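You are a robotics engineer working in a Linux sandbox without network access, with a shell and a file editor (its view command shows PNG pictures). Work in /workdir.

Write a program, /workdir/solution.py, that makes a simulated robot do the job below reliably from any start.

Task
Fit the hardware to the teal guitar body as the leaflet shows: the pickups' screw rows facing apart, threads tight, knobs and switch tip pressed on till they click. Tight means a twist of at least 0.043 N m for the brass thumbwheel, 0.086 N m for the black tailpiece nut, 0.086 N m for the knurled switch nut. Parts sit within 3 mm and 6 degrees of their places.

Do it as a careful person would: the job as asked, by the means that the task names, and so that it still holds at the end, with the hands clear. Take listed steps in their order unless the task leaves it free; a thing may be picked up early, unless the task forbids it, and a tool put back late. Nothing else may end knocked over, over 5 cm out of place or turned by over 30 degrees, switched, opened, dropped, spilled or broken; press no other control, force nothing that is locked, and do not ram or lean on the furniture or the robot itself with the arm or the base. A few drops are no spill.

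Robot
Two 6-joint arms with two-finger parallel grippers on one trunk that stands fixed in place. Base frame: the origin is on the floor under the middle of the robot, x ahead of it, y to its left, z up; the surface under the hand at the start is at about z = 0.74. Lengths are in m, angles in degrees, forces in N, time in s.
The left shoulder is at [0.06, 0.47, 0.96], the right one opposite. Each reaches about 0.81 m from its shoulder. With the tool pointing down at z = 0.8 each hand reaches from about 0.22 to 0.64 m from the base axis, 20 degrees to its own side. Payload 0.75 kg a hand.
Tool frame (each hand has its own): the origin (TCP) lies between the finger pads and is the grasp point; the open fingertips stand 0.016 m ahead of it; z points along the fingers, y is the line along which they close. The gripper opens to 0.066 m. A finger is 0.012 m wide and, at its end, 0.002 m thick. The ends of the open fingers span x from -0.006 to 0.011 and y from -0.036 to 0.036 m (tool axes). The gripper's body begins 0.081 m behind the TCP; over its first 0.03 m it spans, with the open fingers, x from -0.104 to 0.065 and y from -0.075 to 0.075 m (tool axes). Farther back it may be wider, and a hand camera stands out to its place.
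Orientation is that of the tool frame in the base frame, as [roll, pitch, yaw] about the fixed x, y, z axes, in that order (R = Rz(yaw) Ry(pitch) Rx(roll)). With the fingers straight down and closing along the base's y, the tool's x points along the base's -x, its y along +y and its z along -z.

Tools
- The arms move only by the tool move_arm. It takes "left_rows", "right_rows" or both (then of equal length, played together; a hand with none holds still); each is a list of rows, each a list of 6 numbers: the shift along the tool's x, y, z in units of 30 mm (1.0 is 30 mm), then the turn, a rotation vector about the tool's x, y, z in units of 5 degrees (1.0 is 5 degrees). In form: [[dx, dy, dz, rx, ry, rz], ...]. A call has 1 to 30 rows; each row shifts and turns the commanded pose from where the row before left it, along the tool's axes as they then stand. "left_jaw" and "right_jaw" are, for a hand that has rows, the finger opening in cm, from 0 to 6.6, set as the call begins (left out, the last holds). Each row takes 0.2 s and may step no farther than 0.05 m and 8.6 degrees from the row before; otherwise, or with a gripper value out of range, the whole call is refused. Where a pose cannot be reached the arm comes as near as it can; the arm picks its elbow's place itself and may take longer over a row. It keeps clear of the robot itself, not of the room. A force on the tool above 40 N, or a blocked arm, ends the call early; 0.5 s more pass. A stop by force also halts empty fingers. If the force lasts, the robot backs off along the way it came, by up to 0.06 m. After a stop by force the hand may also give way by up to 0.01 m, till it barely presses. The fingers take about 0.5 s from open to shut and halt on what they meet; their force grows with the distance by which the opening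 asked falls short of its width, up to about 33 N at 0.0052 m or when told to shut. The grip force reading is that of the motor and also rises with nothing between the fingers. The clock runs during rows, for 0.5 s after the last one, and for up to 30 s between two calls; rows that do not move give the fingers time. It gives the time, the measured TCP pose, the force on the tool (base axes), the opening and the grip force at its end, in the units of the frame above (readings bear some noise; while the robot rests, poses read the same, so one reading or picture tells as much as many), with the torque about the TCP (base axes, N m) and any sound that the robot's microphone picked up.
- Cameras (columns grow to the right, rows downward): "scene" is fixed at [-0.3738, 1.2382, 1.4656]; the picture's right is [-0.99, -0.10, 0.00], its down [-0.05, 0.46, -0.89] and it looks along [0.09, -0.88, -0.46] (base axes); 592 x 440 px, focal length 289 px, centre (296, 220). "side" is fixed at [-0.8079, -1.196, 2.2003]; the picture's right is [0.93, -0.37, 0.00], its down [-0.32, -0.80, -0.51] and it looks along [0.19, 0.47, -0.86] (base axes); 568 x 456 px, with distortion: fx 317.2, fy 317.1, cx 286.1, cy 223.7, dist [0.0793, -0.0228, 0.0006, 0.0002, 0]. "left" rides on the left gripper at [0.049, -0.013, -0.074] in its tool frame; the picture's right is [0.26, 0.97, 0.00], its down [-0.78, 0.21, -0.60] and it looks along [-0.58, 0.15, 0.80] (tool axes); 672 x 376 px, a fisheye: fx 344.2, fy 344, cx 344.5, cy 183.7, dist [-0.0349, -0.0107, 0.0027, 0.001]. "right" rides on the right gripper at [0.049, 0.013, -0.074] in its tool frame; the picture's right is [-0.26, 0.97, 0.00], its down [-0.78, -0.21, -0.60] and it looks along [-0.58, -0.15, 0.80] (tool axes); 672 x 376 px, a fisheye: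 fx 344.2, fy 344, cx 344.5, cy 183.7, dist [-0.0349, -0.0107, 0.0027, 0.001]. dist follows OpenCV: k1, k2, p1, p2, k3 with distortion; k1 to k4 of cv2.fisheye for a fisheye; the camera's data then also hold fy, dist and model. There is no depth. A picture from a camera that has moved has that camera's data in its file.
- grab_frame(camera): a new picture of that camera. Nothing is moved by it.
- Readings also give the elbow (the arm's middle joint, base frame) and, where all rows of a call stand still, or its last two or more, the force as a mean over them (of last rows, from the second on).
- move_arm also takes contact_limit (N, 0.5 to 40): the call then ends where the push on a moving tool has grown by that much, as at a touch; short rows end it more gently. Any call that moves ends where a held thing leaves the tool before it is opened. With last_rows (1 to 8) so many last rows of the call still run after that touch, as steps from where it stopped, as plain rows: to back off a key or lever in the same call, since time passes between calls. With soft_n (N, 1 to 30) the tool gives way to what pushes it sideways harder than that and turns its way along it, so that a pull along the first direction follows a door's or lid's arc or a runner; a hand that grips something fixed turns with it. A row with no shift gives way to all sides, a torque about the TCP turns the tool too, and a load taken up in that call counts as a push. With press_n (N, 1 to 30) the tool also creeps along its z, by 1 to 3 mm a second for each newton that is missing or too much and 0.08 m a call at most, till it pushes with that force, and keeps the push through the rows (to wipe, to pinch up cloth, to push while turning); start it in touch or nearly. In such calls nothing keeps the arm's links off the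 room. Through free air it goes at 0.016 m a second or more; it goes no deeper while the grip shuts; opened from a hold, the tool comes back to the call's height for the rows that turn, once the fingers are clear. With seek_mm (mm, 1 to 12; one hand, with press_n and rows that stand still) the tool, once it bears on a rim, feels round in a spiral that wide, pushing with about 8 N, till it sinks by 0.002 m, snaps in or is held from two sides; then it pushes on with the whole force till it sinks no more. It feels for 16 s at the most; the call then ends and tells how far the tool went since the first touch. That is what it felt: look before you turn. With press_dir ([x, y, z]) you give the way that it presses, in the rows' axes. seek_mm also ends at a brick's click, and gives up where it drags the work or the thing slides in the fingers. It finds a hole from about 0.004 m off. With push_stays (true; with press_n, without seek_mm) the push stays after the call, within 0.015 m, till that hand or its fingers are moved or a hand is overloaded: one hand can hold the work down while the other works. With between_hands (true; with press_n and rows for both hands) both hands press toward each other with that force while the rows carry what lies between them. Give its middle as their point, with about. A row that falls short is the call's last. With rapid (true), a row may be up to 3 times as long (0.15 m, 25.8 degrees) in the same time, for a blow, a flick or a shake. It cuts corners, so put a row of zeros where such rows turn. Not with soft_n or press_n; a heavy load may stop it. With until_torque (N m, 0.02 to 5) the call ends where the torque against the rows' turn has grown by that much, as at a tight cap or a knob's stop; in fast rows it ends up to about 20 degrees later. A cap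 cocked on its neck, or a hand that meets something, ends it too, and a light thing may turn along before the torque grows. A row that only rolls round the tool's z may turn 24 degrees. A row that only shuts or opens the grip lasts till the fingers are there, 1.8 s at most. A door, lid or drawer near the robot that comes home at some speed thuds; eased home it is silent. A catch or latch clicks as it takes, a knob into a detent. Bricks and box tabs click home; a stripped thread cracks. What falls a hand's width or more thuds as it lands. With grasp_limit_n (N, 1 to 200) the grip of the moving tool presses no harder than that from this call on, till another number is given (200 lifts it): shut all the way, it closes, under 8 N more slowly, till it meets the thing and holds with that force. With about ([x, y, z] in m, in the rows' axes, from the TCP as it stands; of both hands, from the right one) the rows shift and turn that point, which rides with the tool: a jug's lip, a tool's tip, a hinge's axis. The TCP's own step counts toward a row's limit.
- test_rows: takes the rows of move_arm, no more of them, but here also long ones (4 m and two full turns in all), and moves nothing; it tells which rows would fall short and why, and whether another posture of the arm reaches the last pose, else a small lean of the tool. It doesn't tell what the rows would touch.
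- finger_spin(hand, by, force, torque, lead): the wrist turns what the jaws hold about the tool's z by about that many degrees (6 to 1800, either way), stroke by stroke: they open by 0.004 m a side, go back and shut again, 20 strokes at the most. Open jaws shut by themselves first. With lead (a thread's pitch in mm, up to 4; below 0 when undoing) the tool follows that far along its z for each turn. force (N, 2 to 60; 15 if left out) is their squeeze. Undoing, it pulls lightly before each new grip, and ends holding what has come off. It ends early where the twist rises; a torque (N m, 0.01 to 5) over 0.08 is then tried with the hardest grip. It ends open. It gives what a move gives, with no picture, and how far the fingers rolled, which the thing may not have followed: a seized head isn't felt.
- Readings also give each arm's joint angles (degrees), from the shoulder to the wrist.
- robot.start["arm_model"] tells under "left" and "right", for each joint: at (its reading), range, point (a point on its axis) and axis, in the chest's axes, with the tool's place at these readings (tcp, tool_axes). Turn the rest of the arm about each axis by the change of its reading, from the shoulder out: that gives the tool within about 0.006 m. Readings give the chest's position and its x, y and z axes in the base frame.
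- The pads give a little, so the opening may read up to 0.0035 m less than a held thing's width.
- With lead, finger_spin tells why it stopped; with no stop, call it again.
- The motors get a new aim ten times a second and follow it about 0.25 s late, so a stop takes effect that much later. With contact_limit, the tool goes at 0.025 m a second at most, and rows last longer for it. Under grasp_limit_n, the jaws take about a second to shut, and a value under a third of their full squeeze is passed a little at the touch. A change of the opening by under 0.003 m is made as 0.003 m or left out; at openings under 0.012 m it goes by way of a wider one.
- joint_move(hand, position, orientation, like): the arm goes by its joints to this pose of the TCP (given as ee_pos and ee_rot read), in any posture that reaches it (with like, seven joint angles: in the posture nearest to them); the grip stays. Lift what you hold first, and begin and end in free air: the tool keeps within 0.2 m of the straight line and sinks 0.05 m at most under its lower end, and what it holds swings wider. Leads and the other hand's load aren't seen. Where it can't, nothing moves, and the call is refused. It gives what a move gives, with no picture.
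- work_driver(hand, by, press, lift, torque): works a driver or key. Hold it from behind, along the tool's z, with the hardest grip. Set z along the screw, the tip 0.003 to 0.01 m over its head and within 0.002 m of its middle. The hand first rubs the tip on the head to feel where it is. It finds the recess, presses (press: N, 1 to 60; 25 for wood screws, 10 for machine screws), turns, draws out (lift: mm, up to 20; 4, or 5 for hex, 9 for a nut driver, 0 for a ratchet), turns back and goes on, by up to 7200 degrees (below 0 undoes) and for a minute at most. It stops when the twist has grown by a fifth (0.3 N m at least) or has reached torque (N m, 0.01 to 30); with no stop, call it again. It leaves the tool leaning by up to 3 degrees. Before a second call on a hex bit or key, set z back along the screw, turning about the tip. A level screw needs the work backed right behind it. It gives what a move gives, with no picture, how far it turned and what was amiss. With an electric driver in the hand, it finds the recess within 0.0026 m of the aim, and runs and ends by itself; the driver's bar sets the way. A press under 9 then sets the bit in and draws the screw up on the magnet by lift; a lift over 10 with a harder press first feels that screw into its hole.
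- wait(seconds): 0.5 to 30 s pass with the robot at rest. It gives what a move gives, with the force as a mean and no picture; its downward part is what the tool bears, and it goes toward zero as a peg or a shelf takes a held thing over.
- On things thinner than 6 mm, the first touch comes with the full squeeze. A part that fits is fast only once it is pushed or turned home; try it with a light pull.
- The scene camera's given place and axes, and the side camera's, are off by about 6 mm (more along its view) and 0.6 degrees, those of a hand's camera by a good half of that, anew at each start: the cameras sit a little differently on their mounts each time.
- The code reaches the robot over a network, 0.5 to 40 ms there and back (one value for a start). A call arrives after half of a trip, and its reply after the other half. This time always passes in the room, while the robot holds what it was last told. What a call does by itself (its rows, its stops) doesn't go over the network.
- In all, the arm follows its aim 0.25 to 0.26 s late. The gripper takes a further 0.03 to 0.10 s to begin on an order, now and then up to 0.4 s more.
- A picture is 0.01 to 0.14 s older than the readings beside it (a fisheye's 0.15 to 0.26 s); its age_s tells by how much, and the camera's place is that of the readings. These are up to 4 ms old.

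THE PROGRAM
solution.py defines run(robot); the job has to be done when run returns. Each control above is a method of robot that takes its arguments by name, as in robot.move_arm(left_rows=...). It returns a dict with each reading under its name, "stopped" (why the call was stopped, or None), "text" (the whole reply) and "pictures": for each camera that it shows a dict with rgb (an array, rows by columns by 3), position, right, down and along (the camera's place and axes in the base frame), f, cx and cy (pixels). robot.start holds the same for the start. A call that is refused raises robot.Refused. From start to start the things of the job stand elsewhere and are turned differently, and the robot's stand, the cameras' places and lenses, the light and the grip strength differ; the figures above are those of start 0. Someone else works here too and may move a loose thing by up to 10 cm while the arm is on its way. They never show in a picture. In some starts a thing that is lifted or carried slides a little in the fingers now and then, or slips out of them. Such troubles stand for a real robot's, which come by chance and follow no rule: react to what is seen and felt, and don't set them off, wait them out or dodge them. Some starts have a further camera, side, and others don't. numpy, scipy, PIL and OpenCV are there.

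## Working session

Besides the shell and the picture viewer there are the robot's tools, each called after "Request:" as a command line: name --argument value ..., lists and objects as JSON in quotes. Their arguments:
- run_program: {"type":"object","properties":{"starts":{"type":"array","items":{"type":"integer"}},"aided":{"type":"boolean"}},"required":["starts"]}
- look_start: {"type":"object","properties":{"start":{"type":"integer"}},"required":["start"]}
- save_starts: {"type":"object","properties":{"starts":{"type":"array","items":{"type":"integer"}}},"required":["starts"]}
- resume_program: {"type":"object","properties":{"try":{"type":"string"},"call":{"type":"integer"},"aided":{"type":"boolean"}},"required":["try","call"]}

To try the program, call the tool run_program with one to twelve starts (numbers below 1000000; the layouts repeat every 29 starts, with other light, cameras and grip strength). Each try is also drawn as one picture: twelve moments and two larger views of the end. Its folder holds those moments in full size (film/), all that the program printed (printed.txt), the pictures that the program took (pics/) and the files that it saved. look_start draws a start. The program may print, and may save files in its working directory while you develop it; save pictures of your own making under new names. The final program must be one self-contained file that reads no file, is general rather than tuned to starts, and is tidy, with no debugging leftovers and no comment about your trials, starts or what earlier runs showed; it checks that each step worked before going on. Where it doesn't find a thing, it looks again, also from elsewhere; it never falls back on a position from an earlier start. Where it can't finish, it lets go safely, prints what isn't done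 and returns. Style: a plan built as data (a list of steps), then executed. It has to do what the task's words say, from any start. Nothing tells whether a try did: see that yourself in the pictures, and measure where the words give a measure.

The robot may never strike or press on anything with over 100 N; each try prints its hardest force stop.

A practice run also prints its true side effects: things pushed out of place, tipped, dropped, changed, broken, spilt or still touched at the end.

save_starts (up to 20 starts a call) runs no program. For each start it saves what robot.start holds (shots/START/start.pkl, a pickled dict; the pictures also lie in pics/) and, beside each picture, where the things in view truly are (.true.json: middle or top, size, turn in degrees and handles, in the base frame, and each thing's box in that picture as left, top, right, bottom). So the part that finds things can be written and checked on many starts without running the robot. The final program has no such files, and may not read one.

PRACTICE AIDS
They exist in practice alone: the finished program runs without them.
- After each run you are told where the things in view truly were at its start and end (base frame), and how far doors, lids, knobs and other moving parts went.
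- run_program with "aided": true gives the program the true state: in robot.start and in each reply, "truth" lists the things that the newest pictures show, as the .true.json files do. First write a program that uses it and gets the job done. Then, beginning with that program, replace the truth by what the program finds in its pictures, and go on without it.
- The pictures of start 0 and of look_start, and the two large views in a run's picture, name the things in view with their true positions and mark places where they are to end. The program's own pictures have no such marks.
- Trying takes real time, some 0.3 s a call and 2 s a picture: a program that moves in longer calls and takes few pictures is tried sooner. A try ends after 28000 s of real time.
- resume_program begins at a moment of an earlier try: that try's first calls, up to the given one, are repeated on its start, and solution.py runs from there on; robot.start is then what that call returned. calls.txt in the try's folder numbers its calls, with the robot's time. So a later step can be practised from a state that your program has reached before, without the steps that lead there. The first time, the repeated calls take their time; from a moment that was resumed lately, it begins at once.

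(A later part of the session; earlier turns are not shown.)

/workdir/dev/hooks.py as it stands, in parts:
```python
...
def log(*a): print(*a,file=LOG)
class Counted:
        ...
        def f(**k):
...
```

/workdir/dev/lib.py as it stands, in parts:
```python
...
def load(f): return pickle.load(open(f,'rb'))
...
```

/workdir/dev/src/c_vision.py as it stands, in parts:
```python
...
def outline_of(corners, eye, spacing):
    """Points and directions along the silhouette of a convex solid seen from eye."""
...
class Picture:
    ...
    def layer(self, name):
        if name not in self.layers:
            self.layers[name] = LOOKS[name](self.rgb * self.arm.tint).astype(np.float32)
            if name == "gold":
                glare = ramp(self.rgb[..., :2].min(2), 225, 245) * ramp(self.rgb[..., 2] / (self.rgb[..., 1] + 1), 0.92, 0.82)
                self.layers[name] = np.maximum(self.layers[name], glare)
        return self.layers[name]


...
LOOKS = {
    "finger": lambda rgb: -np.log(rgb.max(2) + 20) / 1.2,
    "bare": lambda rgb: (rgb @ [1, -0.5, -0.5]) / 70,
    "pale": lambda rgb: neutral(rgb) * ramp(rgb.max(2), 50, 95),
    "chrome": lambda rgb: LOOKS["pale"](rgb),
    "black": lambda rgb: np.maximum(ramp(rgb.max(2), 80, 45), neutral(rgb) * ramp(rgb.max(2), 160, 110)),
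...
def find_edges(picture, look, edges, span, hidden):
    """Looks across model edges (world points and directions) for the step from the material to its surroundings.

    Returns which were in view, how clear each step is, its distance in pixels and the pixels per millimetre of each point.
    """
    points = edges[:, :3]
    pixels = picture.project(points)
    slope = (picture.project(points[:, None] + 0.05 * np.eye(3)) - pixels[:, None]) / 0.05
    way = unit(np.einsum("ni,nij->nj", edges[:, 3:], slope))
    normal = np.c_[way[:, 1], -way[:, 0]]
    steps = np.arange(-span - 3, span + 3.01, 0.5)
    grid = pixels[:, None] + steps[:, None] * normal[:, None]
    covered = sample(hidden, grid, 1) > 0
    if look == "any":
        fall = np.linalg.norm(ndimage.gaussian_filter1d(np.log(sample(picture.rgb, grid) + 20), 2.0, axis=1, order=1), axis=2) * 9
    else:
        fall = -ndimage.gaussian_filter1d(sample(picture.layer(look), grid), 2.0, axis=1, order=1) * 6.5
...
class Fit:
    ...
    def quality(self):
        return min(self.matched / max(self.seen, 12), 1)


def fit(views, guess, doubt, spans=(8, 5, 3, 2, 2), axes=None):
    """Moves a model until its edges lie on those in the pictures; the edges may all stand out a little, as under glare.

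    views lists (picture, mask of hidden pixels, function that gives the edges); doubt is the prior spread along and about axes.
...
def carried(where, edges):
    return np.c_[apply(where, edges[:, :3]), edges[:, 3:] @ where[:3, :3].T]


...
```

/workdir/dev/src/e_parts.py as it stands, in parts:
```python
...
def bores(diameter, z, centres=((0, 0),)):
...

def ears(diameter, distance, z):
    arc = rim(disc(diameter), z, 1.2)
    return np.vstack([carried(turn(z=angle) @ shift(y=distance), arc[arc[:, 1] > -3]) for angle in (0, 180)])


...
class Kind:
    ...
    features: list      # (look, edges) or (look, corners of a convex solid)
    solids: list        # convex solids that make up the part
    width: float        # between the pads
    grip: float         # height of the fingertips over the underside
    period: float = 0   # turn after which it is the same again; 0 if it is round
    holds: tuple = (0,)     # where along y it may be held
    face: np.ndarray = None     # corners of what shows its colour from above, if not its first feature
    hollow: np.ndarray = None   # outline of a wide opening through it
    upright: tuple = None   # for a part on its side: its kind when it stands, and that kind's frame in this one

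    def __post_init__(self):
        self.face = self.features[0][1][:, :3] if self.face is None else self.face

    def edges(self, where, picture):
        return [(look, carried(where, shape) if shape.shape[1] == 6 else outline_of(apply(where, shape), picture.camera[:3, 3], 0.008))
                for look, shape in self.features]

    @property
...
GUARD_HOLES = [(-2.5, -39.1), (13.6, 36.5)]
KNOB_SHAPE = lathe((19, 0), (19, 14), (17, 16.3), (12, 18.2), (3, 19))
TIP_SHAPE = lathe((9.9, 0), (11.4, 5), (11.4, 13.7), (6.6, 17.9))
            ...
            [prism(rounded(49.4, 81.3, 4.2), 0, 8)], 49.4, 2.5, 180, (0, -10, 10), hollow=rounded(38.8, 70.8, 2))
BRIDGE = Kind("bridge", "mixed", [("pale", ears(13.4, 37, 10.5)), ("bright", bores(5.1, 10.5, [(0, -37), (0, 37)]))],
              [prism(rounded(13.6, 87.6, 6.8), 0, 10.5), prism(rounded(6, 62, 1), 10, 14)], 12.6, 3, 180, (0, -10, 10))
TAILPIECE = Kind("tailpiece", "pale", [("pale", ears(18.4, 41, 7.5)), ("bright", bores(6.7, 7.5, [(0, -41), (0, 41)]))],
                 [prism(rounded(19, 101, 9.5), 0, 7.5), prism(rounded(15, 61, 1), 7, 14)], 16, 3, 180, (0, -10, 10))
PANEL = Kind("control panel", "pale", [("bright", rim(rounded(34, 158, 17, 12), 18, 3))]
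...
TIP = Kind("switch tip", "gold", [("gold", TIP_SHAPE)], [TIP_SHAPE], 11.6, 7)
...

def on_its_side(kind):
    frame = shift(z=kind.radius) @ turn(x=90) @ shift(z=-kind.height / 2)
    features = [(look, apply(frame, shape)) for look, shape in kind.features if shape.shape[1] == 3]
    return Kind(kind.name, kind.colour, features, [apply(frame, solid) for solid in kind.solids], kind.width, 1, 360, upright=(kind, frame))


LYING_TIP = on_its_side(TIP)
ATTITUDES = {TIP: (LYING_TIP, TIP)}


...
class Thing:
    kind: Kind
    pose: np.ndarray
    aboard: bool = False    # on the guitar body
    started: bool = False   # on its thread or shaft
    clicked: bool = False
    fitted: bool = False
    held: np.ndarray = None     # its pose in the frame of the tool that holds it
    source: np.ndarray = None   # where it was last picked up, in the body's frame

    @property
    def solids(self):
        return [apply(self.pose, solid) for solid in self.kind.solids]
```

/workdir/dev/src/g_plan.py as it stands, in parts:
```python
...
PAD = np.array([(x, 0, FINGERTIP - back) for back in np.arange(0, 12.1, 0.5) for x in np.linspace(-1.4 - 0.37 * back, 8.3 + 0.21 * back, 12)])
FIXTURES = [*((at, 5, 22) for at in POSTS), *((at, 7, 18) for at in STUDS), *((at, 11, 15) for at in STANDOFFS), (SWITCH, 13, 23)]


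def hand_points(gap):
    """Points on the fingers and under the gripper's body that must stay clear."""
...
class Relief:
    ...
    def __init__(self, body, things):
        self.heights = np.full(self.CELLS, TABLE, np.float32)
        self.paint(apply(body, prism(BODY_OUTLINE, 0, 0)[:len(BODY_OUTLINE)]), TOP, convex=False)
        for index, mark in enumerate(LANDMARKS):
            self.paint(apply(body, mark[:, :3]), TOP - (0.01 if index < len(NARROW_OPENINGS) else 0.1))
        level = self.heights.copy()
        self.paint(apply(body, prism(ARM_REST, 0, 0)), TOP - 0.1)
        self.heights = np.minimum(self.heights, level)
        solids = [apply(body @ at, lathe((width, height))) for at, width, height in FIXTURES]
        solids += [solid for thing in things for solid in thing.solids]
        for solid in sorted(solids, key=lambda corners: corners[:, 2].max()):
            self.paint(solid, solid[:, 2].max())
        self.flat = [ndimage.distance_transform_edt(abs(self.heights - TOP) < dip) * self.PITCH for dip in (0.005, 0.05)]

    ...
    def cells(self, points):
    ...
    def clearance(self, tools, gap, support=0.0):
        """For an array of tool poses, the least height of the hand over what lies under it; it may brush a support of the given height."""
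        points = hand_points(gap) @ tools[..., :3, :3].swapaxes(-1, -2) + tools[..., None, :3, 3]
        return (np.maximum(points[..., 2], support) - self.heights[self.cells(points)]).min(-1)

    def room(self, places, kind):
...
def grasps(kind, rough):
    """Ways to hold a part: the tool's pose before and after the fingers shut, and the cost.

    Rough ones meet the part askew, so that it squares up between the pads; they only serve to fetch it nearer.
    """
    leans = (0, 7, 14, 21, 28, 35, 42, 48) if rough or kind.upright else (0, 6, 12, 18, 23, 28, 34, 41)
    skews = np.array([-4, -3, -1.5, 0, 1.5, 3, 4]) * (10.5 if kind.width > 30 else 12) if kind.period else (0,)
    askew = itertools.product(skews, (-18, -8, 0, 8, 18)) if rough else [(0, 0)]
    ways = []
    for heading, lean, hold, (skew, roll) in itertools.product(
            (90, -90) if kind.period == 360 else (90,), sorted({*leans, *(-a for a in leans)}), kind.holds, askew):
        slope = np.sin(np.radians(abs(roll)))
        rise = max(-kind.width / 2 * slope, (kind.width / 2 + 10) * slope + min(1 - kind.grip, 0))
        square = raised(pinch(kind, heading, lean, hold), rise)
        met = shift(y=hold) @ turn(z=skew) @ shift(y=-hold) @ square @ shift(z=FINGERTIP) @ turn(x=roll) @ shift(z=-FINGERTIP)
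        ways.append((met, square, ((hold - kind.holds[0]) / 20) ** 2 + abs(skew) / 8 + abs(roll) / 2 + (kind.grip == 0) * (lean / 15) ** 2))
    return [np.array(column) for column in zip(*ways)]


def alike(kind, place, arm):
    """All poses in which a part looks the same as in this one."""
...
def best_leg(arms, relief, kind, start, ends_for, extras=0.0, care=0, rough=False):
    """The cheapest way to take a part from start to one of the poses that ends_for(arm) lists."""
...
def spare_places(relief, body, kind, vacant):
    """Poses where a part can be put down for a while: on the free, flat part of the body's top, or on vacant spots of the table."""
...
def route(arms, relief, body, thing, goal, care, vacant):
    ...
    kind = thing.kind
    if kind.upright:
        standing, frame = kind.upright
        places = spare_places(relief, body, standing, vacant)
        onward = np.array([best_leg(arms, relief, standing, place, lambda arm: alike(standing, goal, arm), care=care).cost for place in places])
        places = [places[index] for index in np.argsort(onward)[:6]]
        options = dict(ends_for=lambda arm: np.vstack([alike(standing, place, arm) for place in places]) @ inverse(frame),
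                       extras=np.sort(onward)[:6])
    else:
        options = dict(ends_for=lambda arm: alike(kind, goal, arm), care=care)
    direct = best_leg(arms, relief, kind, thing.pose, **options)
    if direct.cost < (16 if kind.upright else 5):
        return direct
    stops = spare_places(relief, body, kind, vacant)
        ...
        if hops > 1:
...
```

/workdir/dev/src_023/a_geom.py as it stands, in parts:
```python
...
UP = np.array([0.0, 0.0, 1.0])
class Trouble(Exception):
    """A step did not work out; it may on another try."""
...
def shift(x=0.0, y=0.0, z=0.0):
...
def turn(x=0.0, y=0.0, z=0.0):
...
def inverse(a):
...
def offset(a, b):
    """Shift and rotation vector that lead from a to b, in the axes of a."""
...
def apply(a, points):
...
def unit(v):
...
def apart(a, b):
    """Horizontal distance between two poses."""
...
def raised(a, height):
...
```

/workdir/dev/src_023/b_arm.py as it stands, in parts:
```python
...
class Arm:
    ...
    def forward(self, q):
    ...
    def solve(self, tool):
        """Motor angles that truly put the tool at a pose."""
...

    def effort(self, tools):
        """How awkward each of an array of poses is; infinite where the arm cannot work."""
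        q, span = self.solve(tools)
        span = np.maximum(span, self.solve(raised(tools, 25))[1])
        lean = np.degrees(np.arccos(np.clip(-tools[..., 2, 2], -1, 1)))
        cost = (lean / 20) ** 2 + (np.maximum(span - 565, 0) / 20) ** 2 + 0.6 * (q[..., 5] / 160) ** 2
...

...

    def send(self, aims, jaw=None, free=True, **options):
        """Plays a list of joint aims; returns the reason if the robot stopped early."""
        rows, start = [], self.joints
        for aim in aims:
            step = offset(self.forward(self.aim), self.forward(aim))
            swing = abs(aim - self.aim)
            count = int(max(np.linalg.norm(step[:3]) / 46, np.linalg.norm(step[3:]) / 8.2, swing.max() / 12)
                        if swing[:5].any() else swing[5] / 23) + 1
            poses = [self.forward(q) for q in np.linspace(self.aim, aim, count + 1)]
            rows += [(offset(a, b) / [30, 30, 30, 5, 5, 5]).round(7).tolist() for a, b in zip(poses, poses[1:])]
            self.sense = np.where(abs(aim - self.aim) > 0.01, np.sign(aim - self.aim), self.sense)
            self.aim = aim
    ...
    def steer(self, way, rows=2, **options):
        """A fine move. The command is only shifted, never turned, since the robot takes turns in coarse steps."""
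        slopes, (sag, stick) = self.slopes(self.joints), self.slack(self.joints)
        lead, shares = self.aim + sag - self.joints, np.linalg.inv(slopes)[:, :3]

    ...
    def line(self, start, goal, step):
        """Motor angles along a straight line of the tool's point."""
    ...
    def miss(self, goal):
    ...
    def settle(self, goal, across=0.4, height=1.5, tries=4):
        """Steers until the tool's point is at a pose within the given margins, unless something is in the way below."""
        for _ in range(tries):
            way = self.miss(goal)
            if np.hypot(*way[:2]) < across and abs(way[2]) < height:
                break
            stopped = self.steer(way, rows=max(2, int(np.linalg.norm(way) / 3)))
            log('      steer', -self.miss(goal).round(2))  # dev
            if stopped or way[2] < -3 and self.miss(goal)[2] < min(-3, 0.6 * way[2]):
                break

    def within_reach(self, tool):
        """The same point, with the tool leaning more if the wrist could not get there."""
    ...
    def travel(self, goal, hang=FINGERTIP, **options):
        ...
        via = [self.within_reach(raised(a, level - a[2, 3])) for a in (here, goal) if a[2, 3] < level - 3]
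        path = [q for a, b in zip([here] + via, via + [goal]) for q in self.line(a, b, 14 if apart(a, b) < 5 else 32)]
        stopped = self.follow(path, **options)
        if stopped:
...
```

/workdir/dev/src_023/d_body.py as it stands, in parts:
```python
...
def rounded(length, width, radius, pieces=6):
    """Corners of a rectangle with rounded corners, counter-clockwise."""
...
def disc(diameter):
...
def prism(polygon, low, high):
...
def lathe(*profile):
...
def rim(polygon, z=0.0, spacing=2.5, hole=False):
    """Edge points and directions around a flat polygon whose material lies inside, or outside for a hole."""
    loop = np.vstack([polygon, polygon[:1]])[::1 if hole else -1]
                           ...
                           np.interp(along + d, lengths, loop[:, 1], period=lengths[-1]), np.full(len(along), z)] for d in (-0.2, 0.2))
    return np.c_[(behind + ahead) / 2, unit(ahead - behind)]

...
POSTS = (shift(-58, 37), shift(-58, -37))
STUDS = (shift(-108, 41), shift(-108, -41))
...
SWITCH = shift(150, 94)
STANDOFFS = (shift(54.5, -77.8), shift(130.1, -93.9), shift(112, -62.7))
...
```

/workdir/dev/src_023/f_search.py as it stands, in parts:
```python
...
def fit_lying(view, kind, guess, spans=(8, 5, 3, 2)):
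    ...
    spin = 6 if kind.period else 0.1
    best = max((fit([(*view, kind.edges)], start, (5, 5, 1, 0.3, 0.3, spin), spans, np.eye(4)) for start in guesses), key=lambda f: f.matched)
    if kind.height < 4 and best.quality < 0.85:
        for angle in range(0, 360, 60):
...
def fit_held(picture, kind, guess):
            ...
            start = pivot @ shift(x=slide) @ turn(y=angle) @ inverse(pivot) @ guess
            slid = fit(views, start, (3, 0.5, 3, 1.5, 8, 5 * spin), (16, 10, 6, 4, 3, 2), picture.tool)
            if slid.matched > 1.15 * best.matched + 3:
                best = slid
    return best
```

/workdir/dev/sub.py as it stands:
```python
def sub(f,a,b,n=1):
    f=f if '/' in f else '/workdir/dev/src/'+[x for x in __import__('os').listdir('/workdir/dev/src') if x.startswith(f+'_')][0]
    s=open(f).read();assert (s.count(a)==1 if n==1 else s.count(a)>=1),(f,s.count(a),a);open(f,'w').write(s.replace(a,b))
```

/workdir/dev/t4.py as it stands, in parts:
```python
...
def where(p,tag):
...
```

View /workdir/pics/a.png

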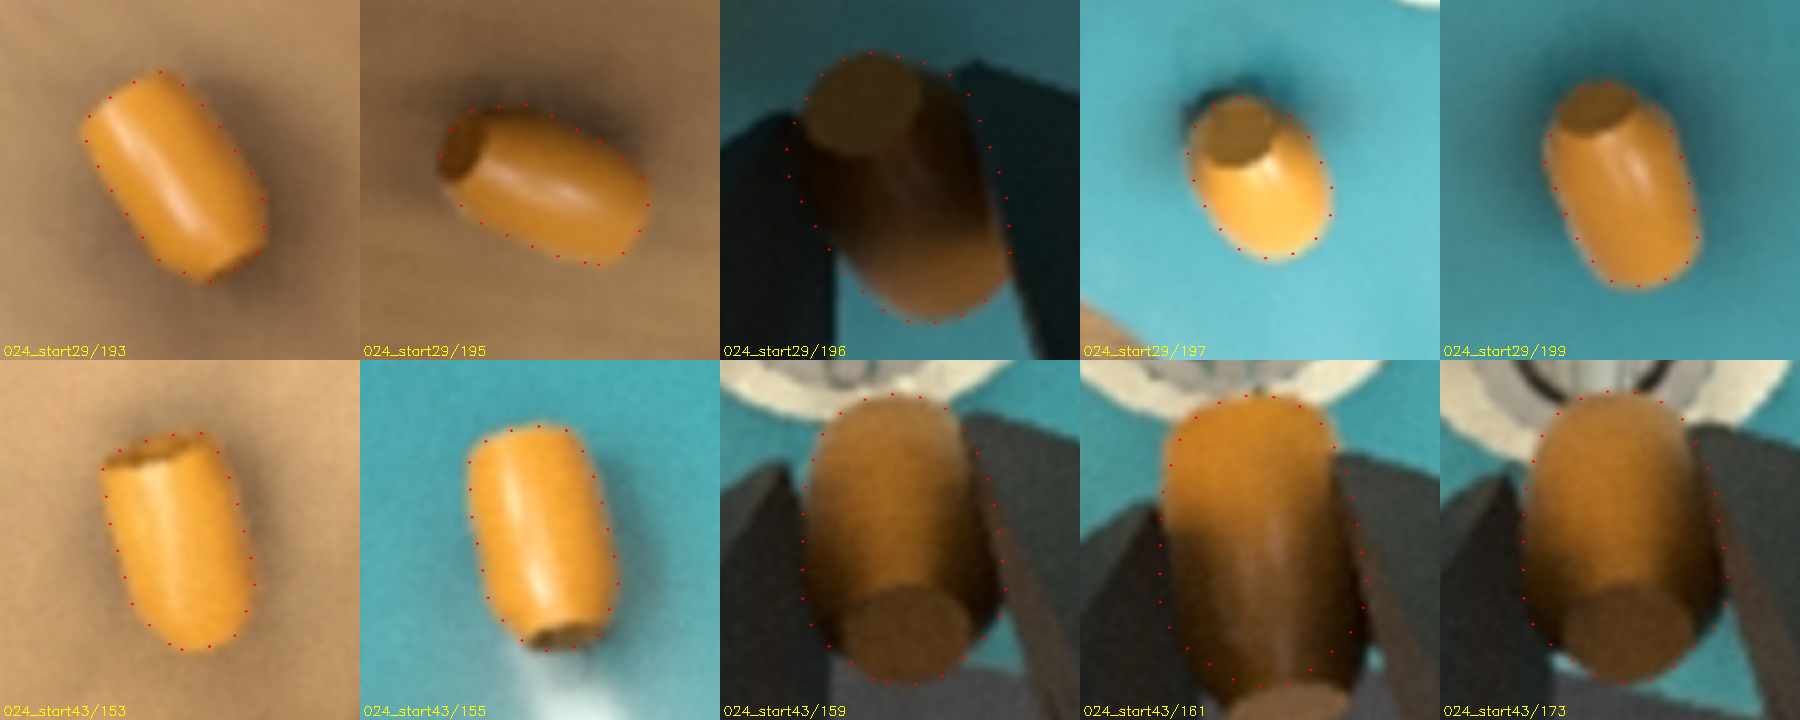

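```bash
cd /workdir; cp -r dev/src dev/src_024; cat > /tmp/e1.py <<'E'
from sub import sub
# ---- arm
sub('b','''    def effort(self, tools):
        """How awkward each of an array of poses is; infinite where the arm cannot work."""
        q, span = self.solve(tools)
        span = np.maximum(span, self.solve(raised(tools, 25))[1])
''','''    def effort(self, tools, headroom=25):
        """How awkward each of an array of poses is; infinite where the arm cannot work."""
        q, span = self.solve(tools)
        span = np.maximum(span, self.solve(raised(tools, headroom))[1])
''')
sub('b','''    def send(self, aims, jaw=None, free=True, **options):
        """Plays a list of joint aims; returns the reason if the robot stopped early."""
        rows, start = [], self.joints
        for aim in aims:
            step = offset(self.forward(self.aim), self.forward(aim))
            swing = abs(aim - self.aim)
            count = int(max(np.linalg.norm(step[:3]) / 46, np.linalg.norm(step[3:]) / 8.2, swing.max() / 12)
                        if swing[:5].any() else swing[5] / 23) + 1
            poses = [self.forward(q) for q in np.linspace(self.aim, aim, count + 1)]
            rows += [(offset(a, b) / [30, 30, 30, 5, 5, 5]).round(7).tolist() for a, b in zip(poses, poses[1:])]
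''','''    def rows(self, first, last):
        """The rows that lead from one set of joint aims to another."""
        step, swing = offset(self.forward(first), self.forward(last)), abs(last - first)
        if swing[5] < 23 and not swing[:5].any() or max(np.linalg.norm(step[:3]) / 48, np.linalg.norm(step[3:]) / 8.5, swing.max() / 12) < 1:
            return [(step / [30, 30, 30, 5, 5, 5]).round(7).tolist()]
        return self.rows(first, (first + last) / 2) + self.rows((first + last) / 2, last)

    def send(self, aims, jaw=None, free=True, **options):
        """Plays a list of joint aims; returns the reason if the robot stopped early."""
        rows, start = [], self.joints
        for aim in aims:
            rows += self.rows(self.aim, aim)
''')
sub('b','np.linalg.inv(slopes)[:, :3]','np.linalg.pinv(slopes, 1e-4)[:, :3]')
sub('b','''        for _ in range(tries):
            way = self.miss(goal)
            if np.hypot(*way[:2]) < across and abs(way[2]) < height:
                break
            stopped = self.steer(way, rows=max(2, int(np.linalg.norm(way) / 3)))
            log('      steer', -self.miss(goal).round(2))  # dev
            if stopped or way[2] < -3 and self.miss(goal)[2] < min(-3, 0.6 * way[2]):
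                break
''','''        lost = 0.0
        for _ in range(tries):
            way = self.miss(goal)
            if np.hypot(*way[:2]) < across and abs(way[2]) < height or lost > 11:
                break
            if self.steer(way, rows=max(2, int(np.linalg.norm(way) / 3))):
                break
            log('      steer', -self.miss(goal).round(2))  # dev
            lost = lost - self.miss(goal)[2] if self.miss(goal)[2] < 0.6 * min(way[2], -2) else 0.0
''')
sub('b','''        path = [q for a, b in zip([here] + via, via + [goal]) for q in self.line(a, b, 14 if apart(a, b) < 5 else 32)]
''','''        if not np.isfinite(self.effort(self.within_reach(goal), 0, 8)):
            raise Trouble(f"the {self.name} arm cannot get there")
        path = [q for a, b in zip([here] + via, via + [goal]) for q in self.line(a, b, 14 if apart(a, b) < 5 else 32)]
''') if 0 else None
# ---- vision
sub('c','way = unit(np.einsum("ni,nij->nj", edges[:, 3:], slope))','way = unit(np.einsum("ni,nij->nj", edges[:, 3:6], slope))')
sub('c','''    return np.c_[apply(where, edges[:, :3]), edges[:, 3:] @ where[:3, :3].T]''',
'''    """Points, and the directions that go with them, in the frame in which a pose is given."""
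    return np.hstack([apply(where, edges[:, :3]), *(edges[:, k:k + 3] @ where[:3, :3].T for k in range(3, edges.shape[1], 3))])''')
sub('c','''        if name not in self.layers:
            self.layers[name] = LOOKS''','''        if name not in self.layers:
            self.layers = dict(list(self.layers.items())[-2:])
            self.layers[name] = LOOKS''')
sub('d','''    """Edge points and directions around a flat polygon whose material lies inside, or outside for a hole."""''',
'''    """Edge points, directions and normals around a flat polygon whose material lies inside, or outside for a hole."""''')
sub('d','return np.c_[(behind + ahead) / 2, unit(ahead - behind)]','return np.c_[(behind + ahead) / 2, unit(ahead - behind), np.tile(UP, (len(along), 1))]')
sub('g','''        points = hand_points(gap) @ tools[..., :3, :3].swapaxes(-1, -2) + tools[..., None, :3, 3]
        return (np.maximum(points[..., 2], support) - self.heights[self.cells(points)]).min(-1)
''','''        if tools.size > 32000:
            return np.concatenate([self.clearance(half, gap, support) for half in np.array_split(tools, 2)])
        points = hand_points(gap) @ tools[..., :3, :3].swapaxes(-1, -2) + tools[..., None, :3, 3]
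        return (np.maximum(points[..., 2], support) - self.heights[self.cells(points)]).min(-1)
''')
E
PYTHONPATH=dev python3 /tmp/e1.py; grep -n "arm_model" -r dev/*.py | head -3; python3 - <<'E'
import pickle
s=pickle.load(open('/workdir/shots/0/start.pkl','rb'))
m=s['arm_model']['right']
print(m if not isinstance(m,dict) else {k:v for k,v in m.items()})
E
grep -h "joint . at its end" runs/024*/log.txt | grep -o "joint . at its end" | sort | uniq -c
```

```text
dev/kin0.py:17:        m=d['arm_model'][h]
dev/kin0.py:20:  m=pickle.load(open(f'shots/0/start.pkl','rb'))['arm_model']['left']
{'at': [40.17, 6.4, 0.0, 93.86, 0.05, 80.42, 40.02], 'range': [[-175.0, 175.0], [-104.0, 70.0], [0.0, 0.0], [2.0, 178.0], [-175.0, 175.0], [-105.0, 126.0], [-175.0, 175.0]], 'point': [[0.06, -0.47, -0.0481], [0.06, -0.47, 0.0], [0.06, -0.47, 0.0], [0.1308, -0.4102, 0.2915], [0.2812, -0.2833, 0.2559], [0.3564, -0.2198, 0.238], [0.3554, -0.2206, 0.1333]], 'axis': [[0.0, 0.0, 1.0], [-0.645, 0.7642, 0.0], [0.0, 0.0, 0.0], [-0.645, 0.7642, 0.0], [0.752, 0.6347, -0.1781], [-0.6449, 0.7643, 0.0009], [-0.0097, -0.007, -0.9999]], 'slides': [False, False, False, False, False, False, False], 'tcp': [0.3545, -0.2213, 0.0383], 'tool_axes': [[-1.0, -0.0016, 0.0089], [-0.0017, 1.0, -0.007], [-0.0089, -0.007, -0.9999]]}
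     29 joint 2 at its end
      1 joint 6 at its end
```

```bash
cd /workdir; cat > /tmp/e2.py <<'E'
from sub import sub
# ---- parts
sub('e','''def ears(diameter, distance, z):''','''def underside(edges):
    return edges * [1, 1, 1, -1, -1, -1, 1, 1, -1]


def ears(diameter, distance, z):''')
sub('e','''    upright: tuple = None   # for a part on its side: its kind when it stands, and that kind's frame in this one
''','''    righted: tuple = None   # for a fallen part: its kind when it has been turned up once, and that kind's frame in this one
''')
sub('e','''        return [(look, carried(where, shape) if shape.shape[1] == 6 else outline_of(apply(where, shape), picture.camera[:3, 3], 0.008))
                for look, shape in self.features]
''','''        eye = picture.camera[:3, 3]
        shapes = [(look, carried(where, shape)) for look, shape in self.features]
        return [(look, outline_of(shape, eye, 0.008) if shape.shape[1] == 3 else shape[(unit(eye - shape[:, :3]) * shape[:, 6:]).sum(1) > 0.25])
                for look, shape in shapes]
''')
sub('e','''KNOB_SHAPE =''','''SADDLES = np.vstack([rim(rounded(9.5, 8.6, 0.3, 1) + [0, 10.24 * k], 10.5, 2.6, hole=True) for k in np.arange(6) - 2.5])
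KNOB_SHAPE =''')
sub('e','''("bright", bores(5.1, 10.5, [(0, -37), (0, 37)]))],''','''("bright", bores(5.1, 10.5, [(0, -37), (0, 37)])),
                                  ("bright", SADDLES[abs(SADDLES[:, 0]) > 2.5])],''')
sub('e','prism(rounded(15, 61, 1), 7, 14)','prism(rounded(17, 61, 1), 7, 14)')
sub('e','''def on_its_side(kind):
    frame = shift(z=kind.radius) @ turn(x=90) @ shift(z=-kind.height / 2)
    features = [(look, apply(frame, shape)) for look, shape in kind.features if shape.shape[1] == 3]
    return Kind(kind.name, kind.colour, features, [apply(frame, solid) for solid in kind.solids], kind.width, 1, 360, upright=(kind, frame))


LYING_TIP = on_its_side(TIP)
ATTITUDES = {TIP: (LYING_TIP, TIP)}
''','''def attitudes(kind, middle, tilts, features, width=None, across=0):
    """The kinds of a part as it stands and as it lies at some tilts; lying, it is held at the height middle of its axis."""
    kinds, last = [kind], np.eye(4)
    for angle in tilts:
        frame = turn(x=angle) @ turn(z=across) @ shift(z=-middle)
        frame = raised(frame, -apply(frame, kind.corners)[:, 2].min())
        shapes = [(look, carried(frame, shape)) for look, shape in features]
        kinds.append(Kind(kind.name, kind.colour, shapes, [apply(frame, solid) for solid in kind.solids], width or kind.width,
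                          max(apply(frame, middle * UP)[2] - 4.7, 0.5), 0 if angle == 180 else 360, righted=(kinds[-1], frame @ inverse(last))))
        last = frame
    return kinds


ATTITUDES = {kinds[0]: kinds for kinds in (
    attitudes(TIP, 9, (90,), [("gold", TIP_SHAPE), ("any", rim(disc(6.6), 17.9, 1.2)), ("any", underside(rim(disc(9.9), 0, 1.8)))]),
)}
''')
sub('e','''    started: bool = False   # on its thread or shaft
''','''    started: bool = False   # on its thread or shaft
    turned: float = 0.0     # how far it has been turned on its thread
    spins: bool = False     # it turns without getting tight
''')
sub('e','''    held: np.ndarray = None     # its pose in the frame of the tool that holds it
''','''    held: np.ndarray = None     # its pose in the frame of the tool that holds it
    taken: np.ndarray = None    # the same when the fingers shut
''')
sub('c','''        return min(self.matched / max(self.seen, 12), 1)
''','''        return min(self.matched / max(self.seen, 12), 1)

    @property
    def evidence(self):
        return self.matched - self.seen / 2
''')
# ---- search
sub('f','''    best = max((fit([(*view, kind.edges)], start, (5, 5, 1, 0.3, 0.3, spin), spans, np.eye(4)) for start in guesses), key=lambda f: f.matched)
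''','''    fits = [fit([(*view, kind.edges)], start, (5, 5, 1, 0.3, 0.3, spin), spans, np.eye(4)) for start in guesses]
    best = fits[-1] if fits[-1].evidence > fits[0].evidence + 1 else fits[0]
''')
sub('f','''            if slid.matched > 1.15 * best.matched + 3:
''','''            if slid.matched > 1.15 * best.matched + 3 and slid.quality > (0.6 if kind.period or not angle else 0.8):
''')
sub('f','''            slid = fit(views, start, (3, 0.5, 3, 1.5, 8, 5 * spin), (16, 10, 6, 4, 3, 2), picture.tool)
''','''            doubt = (3, 0.5, 3, 1.5, 8, 3) if kind.period else (3, 0.5, 1.5, 0.5, 4 if angle else 0.4, spin)
            slid = fit(views, start, doubt, (16, 10, 6, 4, 3, 2), picture.tool)
''')
# ---- planning
sub('g','if rough or kind.upright else','if rough or kind.righted else')
sub('g','(90, -90) if kind.period == 360 else (90,)','(90, -90) if kind.period == 360 or kind.righted else (90,)')
sub('g','''    if kind.upright:
        standing, frame = kind.upright
        places = spare_places(relief, body, standing, vacant)
        onward = np.array([best_leg(arms, relief, standing, place, lambda arm: alike(standing, goal, arm), care=care).cost for place in places])
        places = [places[index] for index in np.argsort(onward)[:6]]
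        options = dict(ends_for=lambda arm: np.vstack([alike(standing, place, arm) for place in places]) @ inverse(frame),
                       extras=np.sort(onward)[:6])
    else:
        options = dict(ends_for=lambda arm: alike(kind, goal, arm), care=care)
    direct = best_leg(arms, relief, kind, thing.pose, **options)
    if direct.cost < (16 if kind.upright else 5):
''','''    if kind.righted:
        righted, frame = kind.righted
        places = spare_places(relief, body, righted, vacant)
        onward = np.zeros(len(places))
        if not righted.righted:
            onward = np.minimum([best_leg(arms, relief, righted, place, lambda arm: alike(righted, goal, arm), care=care).cost
                                 for place in places], 30)
        chosen = np.argsort(onward, kind="stable")[:48 if righted.period else 6]
        options = dict(ends_for=lambda arm: np.vstack([alike(righted, places[index], arm) for index in chosen]) @ inverse(frame),
                       extras=onward[chosen])
    else:
        options = dict(ends_for=lambda arm: alike(kind, goal, arm), care=care)
    direct = best_leg(arms, relief, kind, thing.pose, **options)
    if direct.cost < (16 if kind.righted else 5):
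''')
sub('g','''        solids = [apply(body @ at, lathe((width, height))) for at, width, height in FIXTURES]
''','''        solids = [apply(body, solid) for solid in FIXTURES]
''')
sub('g','''FIXTURES = [*((at, 5, 22) for at in POSTS), *((at, 7, 18) for at in STUDS), *((at, 11, 15) for at in STANDOFFS), (SWITCH, 13, 23)]
''','''FIXTURES = [apply(at, lathe((width, 0), (width, height)))
            for places, width, height in ((POSTS, 5, 22), (STUDS, 7, 18), (STANDOFFS, 11, 15), ([SWITCH], 13, 23)) for at in places]
''')
E
PYTHONPATH=dev python3 /tmp/e2.py; grep -n "upright" dev/src/*.py dev/hooks.py dev/*.py | grep -v "^dev/src_" | cut -c1-150; cat dev/st.py
```

```text
dev/src/h_shop.py:124:        log('  spot', kind.name, *['%.2f%s' % (m, 'L' * bool(t.kind.upright) + 'B' * t.aboard) for m, t in sorted(found, key=lam
dev/src/i_hands.py:142:            final = leg.last and not thing.kind.upright
dev/src/i_hands.py:150:                thing.kind, frame = thing.kind.upright
dev/src/j_fit.py:40:        """The most upright pose in which the tool reaches around a round part."""
dev/src/j_fit.py:140:        if apart(thing.pose, self.body @ seat) < 20 and not kind.upright:
dev/hooks.py:27:    pickle.dump((kind.name+('L' if kind.upright else ''),f.pose,p.arm.base.copy()),open(f'{p.n:03d}_{tag[:3]}.fit','wb'))
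dev/hooks.py:32:KINDS_={k.name+('L' if k.upright else ''):k for k in globals().copy().values() if isinstance(k,Kind)}
dev/hooks.py:35:        things=[(t.kind.name+('L' if t.kind.upright else ''),t.pose,t.aboard,t.started,t.clicked,t.fitted,t.held,t.source) for t in sh
dev/b1.py:3:KINDS_={k.name+('L' if k.upright else ''):k for k in globals().copy().values() if isinstance(k,Kind)}
dev/hooks.py:27:    pickle.dump((kind.name+('L' if kind.upright else ''),f.pose,p.arm.base.copy()),open(f'{p.n:03d}_{tag[:3]}.fit','wb'))
dev/hooks.py:32:KINDS_={k.name+('L' if k.upright else ''):k for k in globals().copy().values() if isinstance(k,Kind)}
dev/hooks.py:35:        things=[(t.kind.name+('L' if t.kind.upright else ''),t.pose,t.aboard,t.started,t.clicked,t.fitted,t.held,t.source) for t in sh
dev/p1.py:29:            c=efforts(leg.arm,R,leg.ends@leg.grasp,k.width+5,(leg.last and not t.kind.upright)*step.care)+leg.extras;e=leg.ends[c.argmin(
dev/p1.py:32:            if leg.last and t.kind.upright:t.pose=e@t.kind.upright[1];t.kind=t.kind.upright[0]
dev/p3.py:15:        if leg.last and t.kind.upright:t.pose=e@t.kind.upright[1];t.kind=t.kind.upright[0]
dev/q2.py:2:KINDS_={k.name+('L' if k.upright else ''):k for k in globals().copy().values() if isinstance(k,Kind)}
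dev/v.py:3:KINDS_={k.name+('L' if k.upright else ''):k for k in globals().copy().values() if isinstance(k,Kind)}
dev/w.py:3:KINDS_={k.name+('L' if k.upright else ''):k for k in globals().copy().values() if isinstance(k,Kind)}
from lib import *
import re
NAMES={'covered pickup':PICKUP,'cream pickup ring':RING,'six-saddle bridge':BRIDGE,'chrome tailpiece':TAILPIECE,'cream control panel':PANEL,'output jack':JACK,'round switch plate':PLATE,'black pickguard':GUARD,'brass thumbwheel':WHEEL,'black tailpiece nut':CAP_NUT,'chrome dome knob':KNOB}
def kind_of(t):
    n=t['name'];return NAMES.get(n) or (SWITCH_NUT if 'switch nut' in n else TIP if 'tip' in n else None)
def stock(run):
    d=load(run+'/state_stock.pk');fs=sorted(glob.glob(run+'/[0-9][0-9][0-9][lr].pkl'))[:d['count']]
    ps=[getpic(f) for f in fs[-17:]]
    T=[]
    for f in fs:
        for t in load(f).get('truth') or []:
            k=kind_of(t);c=np.array(t['centre'])*1000
            if k and not any(k is k2 and np.hypot(*(c-c2)[:2])<15 for k2,c2 in T):T.append((k,c))
    F=Fitter(Fake(ps[0].d['read']));F.body=d['body'];F.survey_bench=lambda aside=0:ps
    return F,ps,T
if __name__=='__main__':
  import lib
  for run in sys.argv[1:]:
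    F,ps,T=stock(run);o='';spot=F.spot
    def sp(pictures,kind,levels=(TABLE,)):
        global o
        r=spot(pictures,kind,levels);n=[x.kind for x in PLAN].count(kind);w=''
        for m,t in r[:n+1]:
            near=min(T,key=lambda e:np.hypot(*(e[1][:2]-t.pose[:2,3])));dist=np.hypot(*(near[1][:2]-t.pose[:2,3]))
            w+=' %.2f%s'%(m,'' if dist<14 and near[0] is kind else '(%s)'%near[0].name[-5:] if dist<14 else '?')
        if kind.radius<20:o+=' |'+kind.name.replace('tailpiece','cap').replace('switch','sw')[:7]+w
        return r
    F.spot=sp;F.take_stock([x.kind for x in PLAN]);print(run[5:].replace('_start','s'),len(T),len(F.things)-1,o,flush=True)
```

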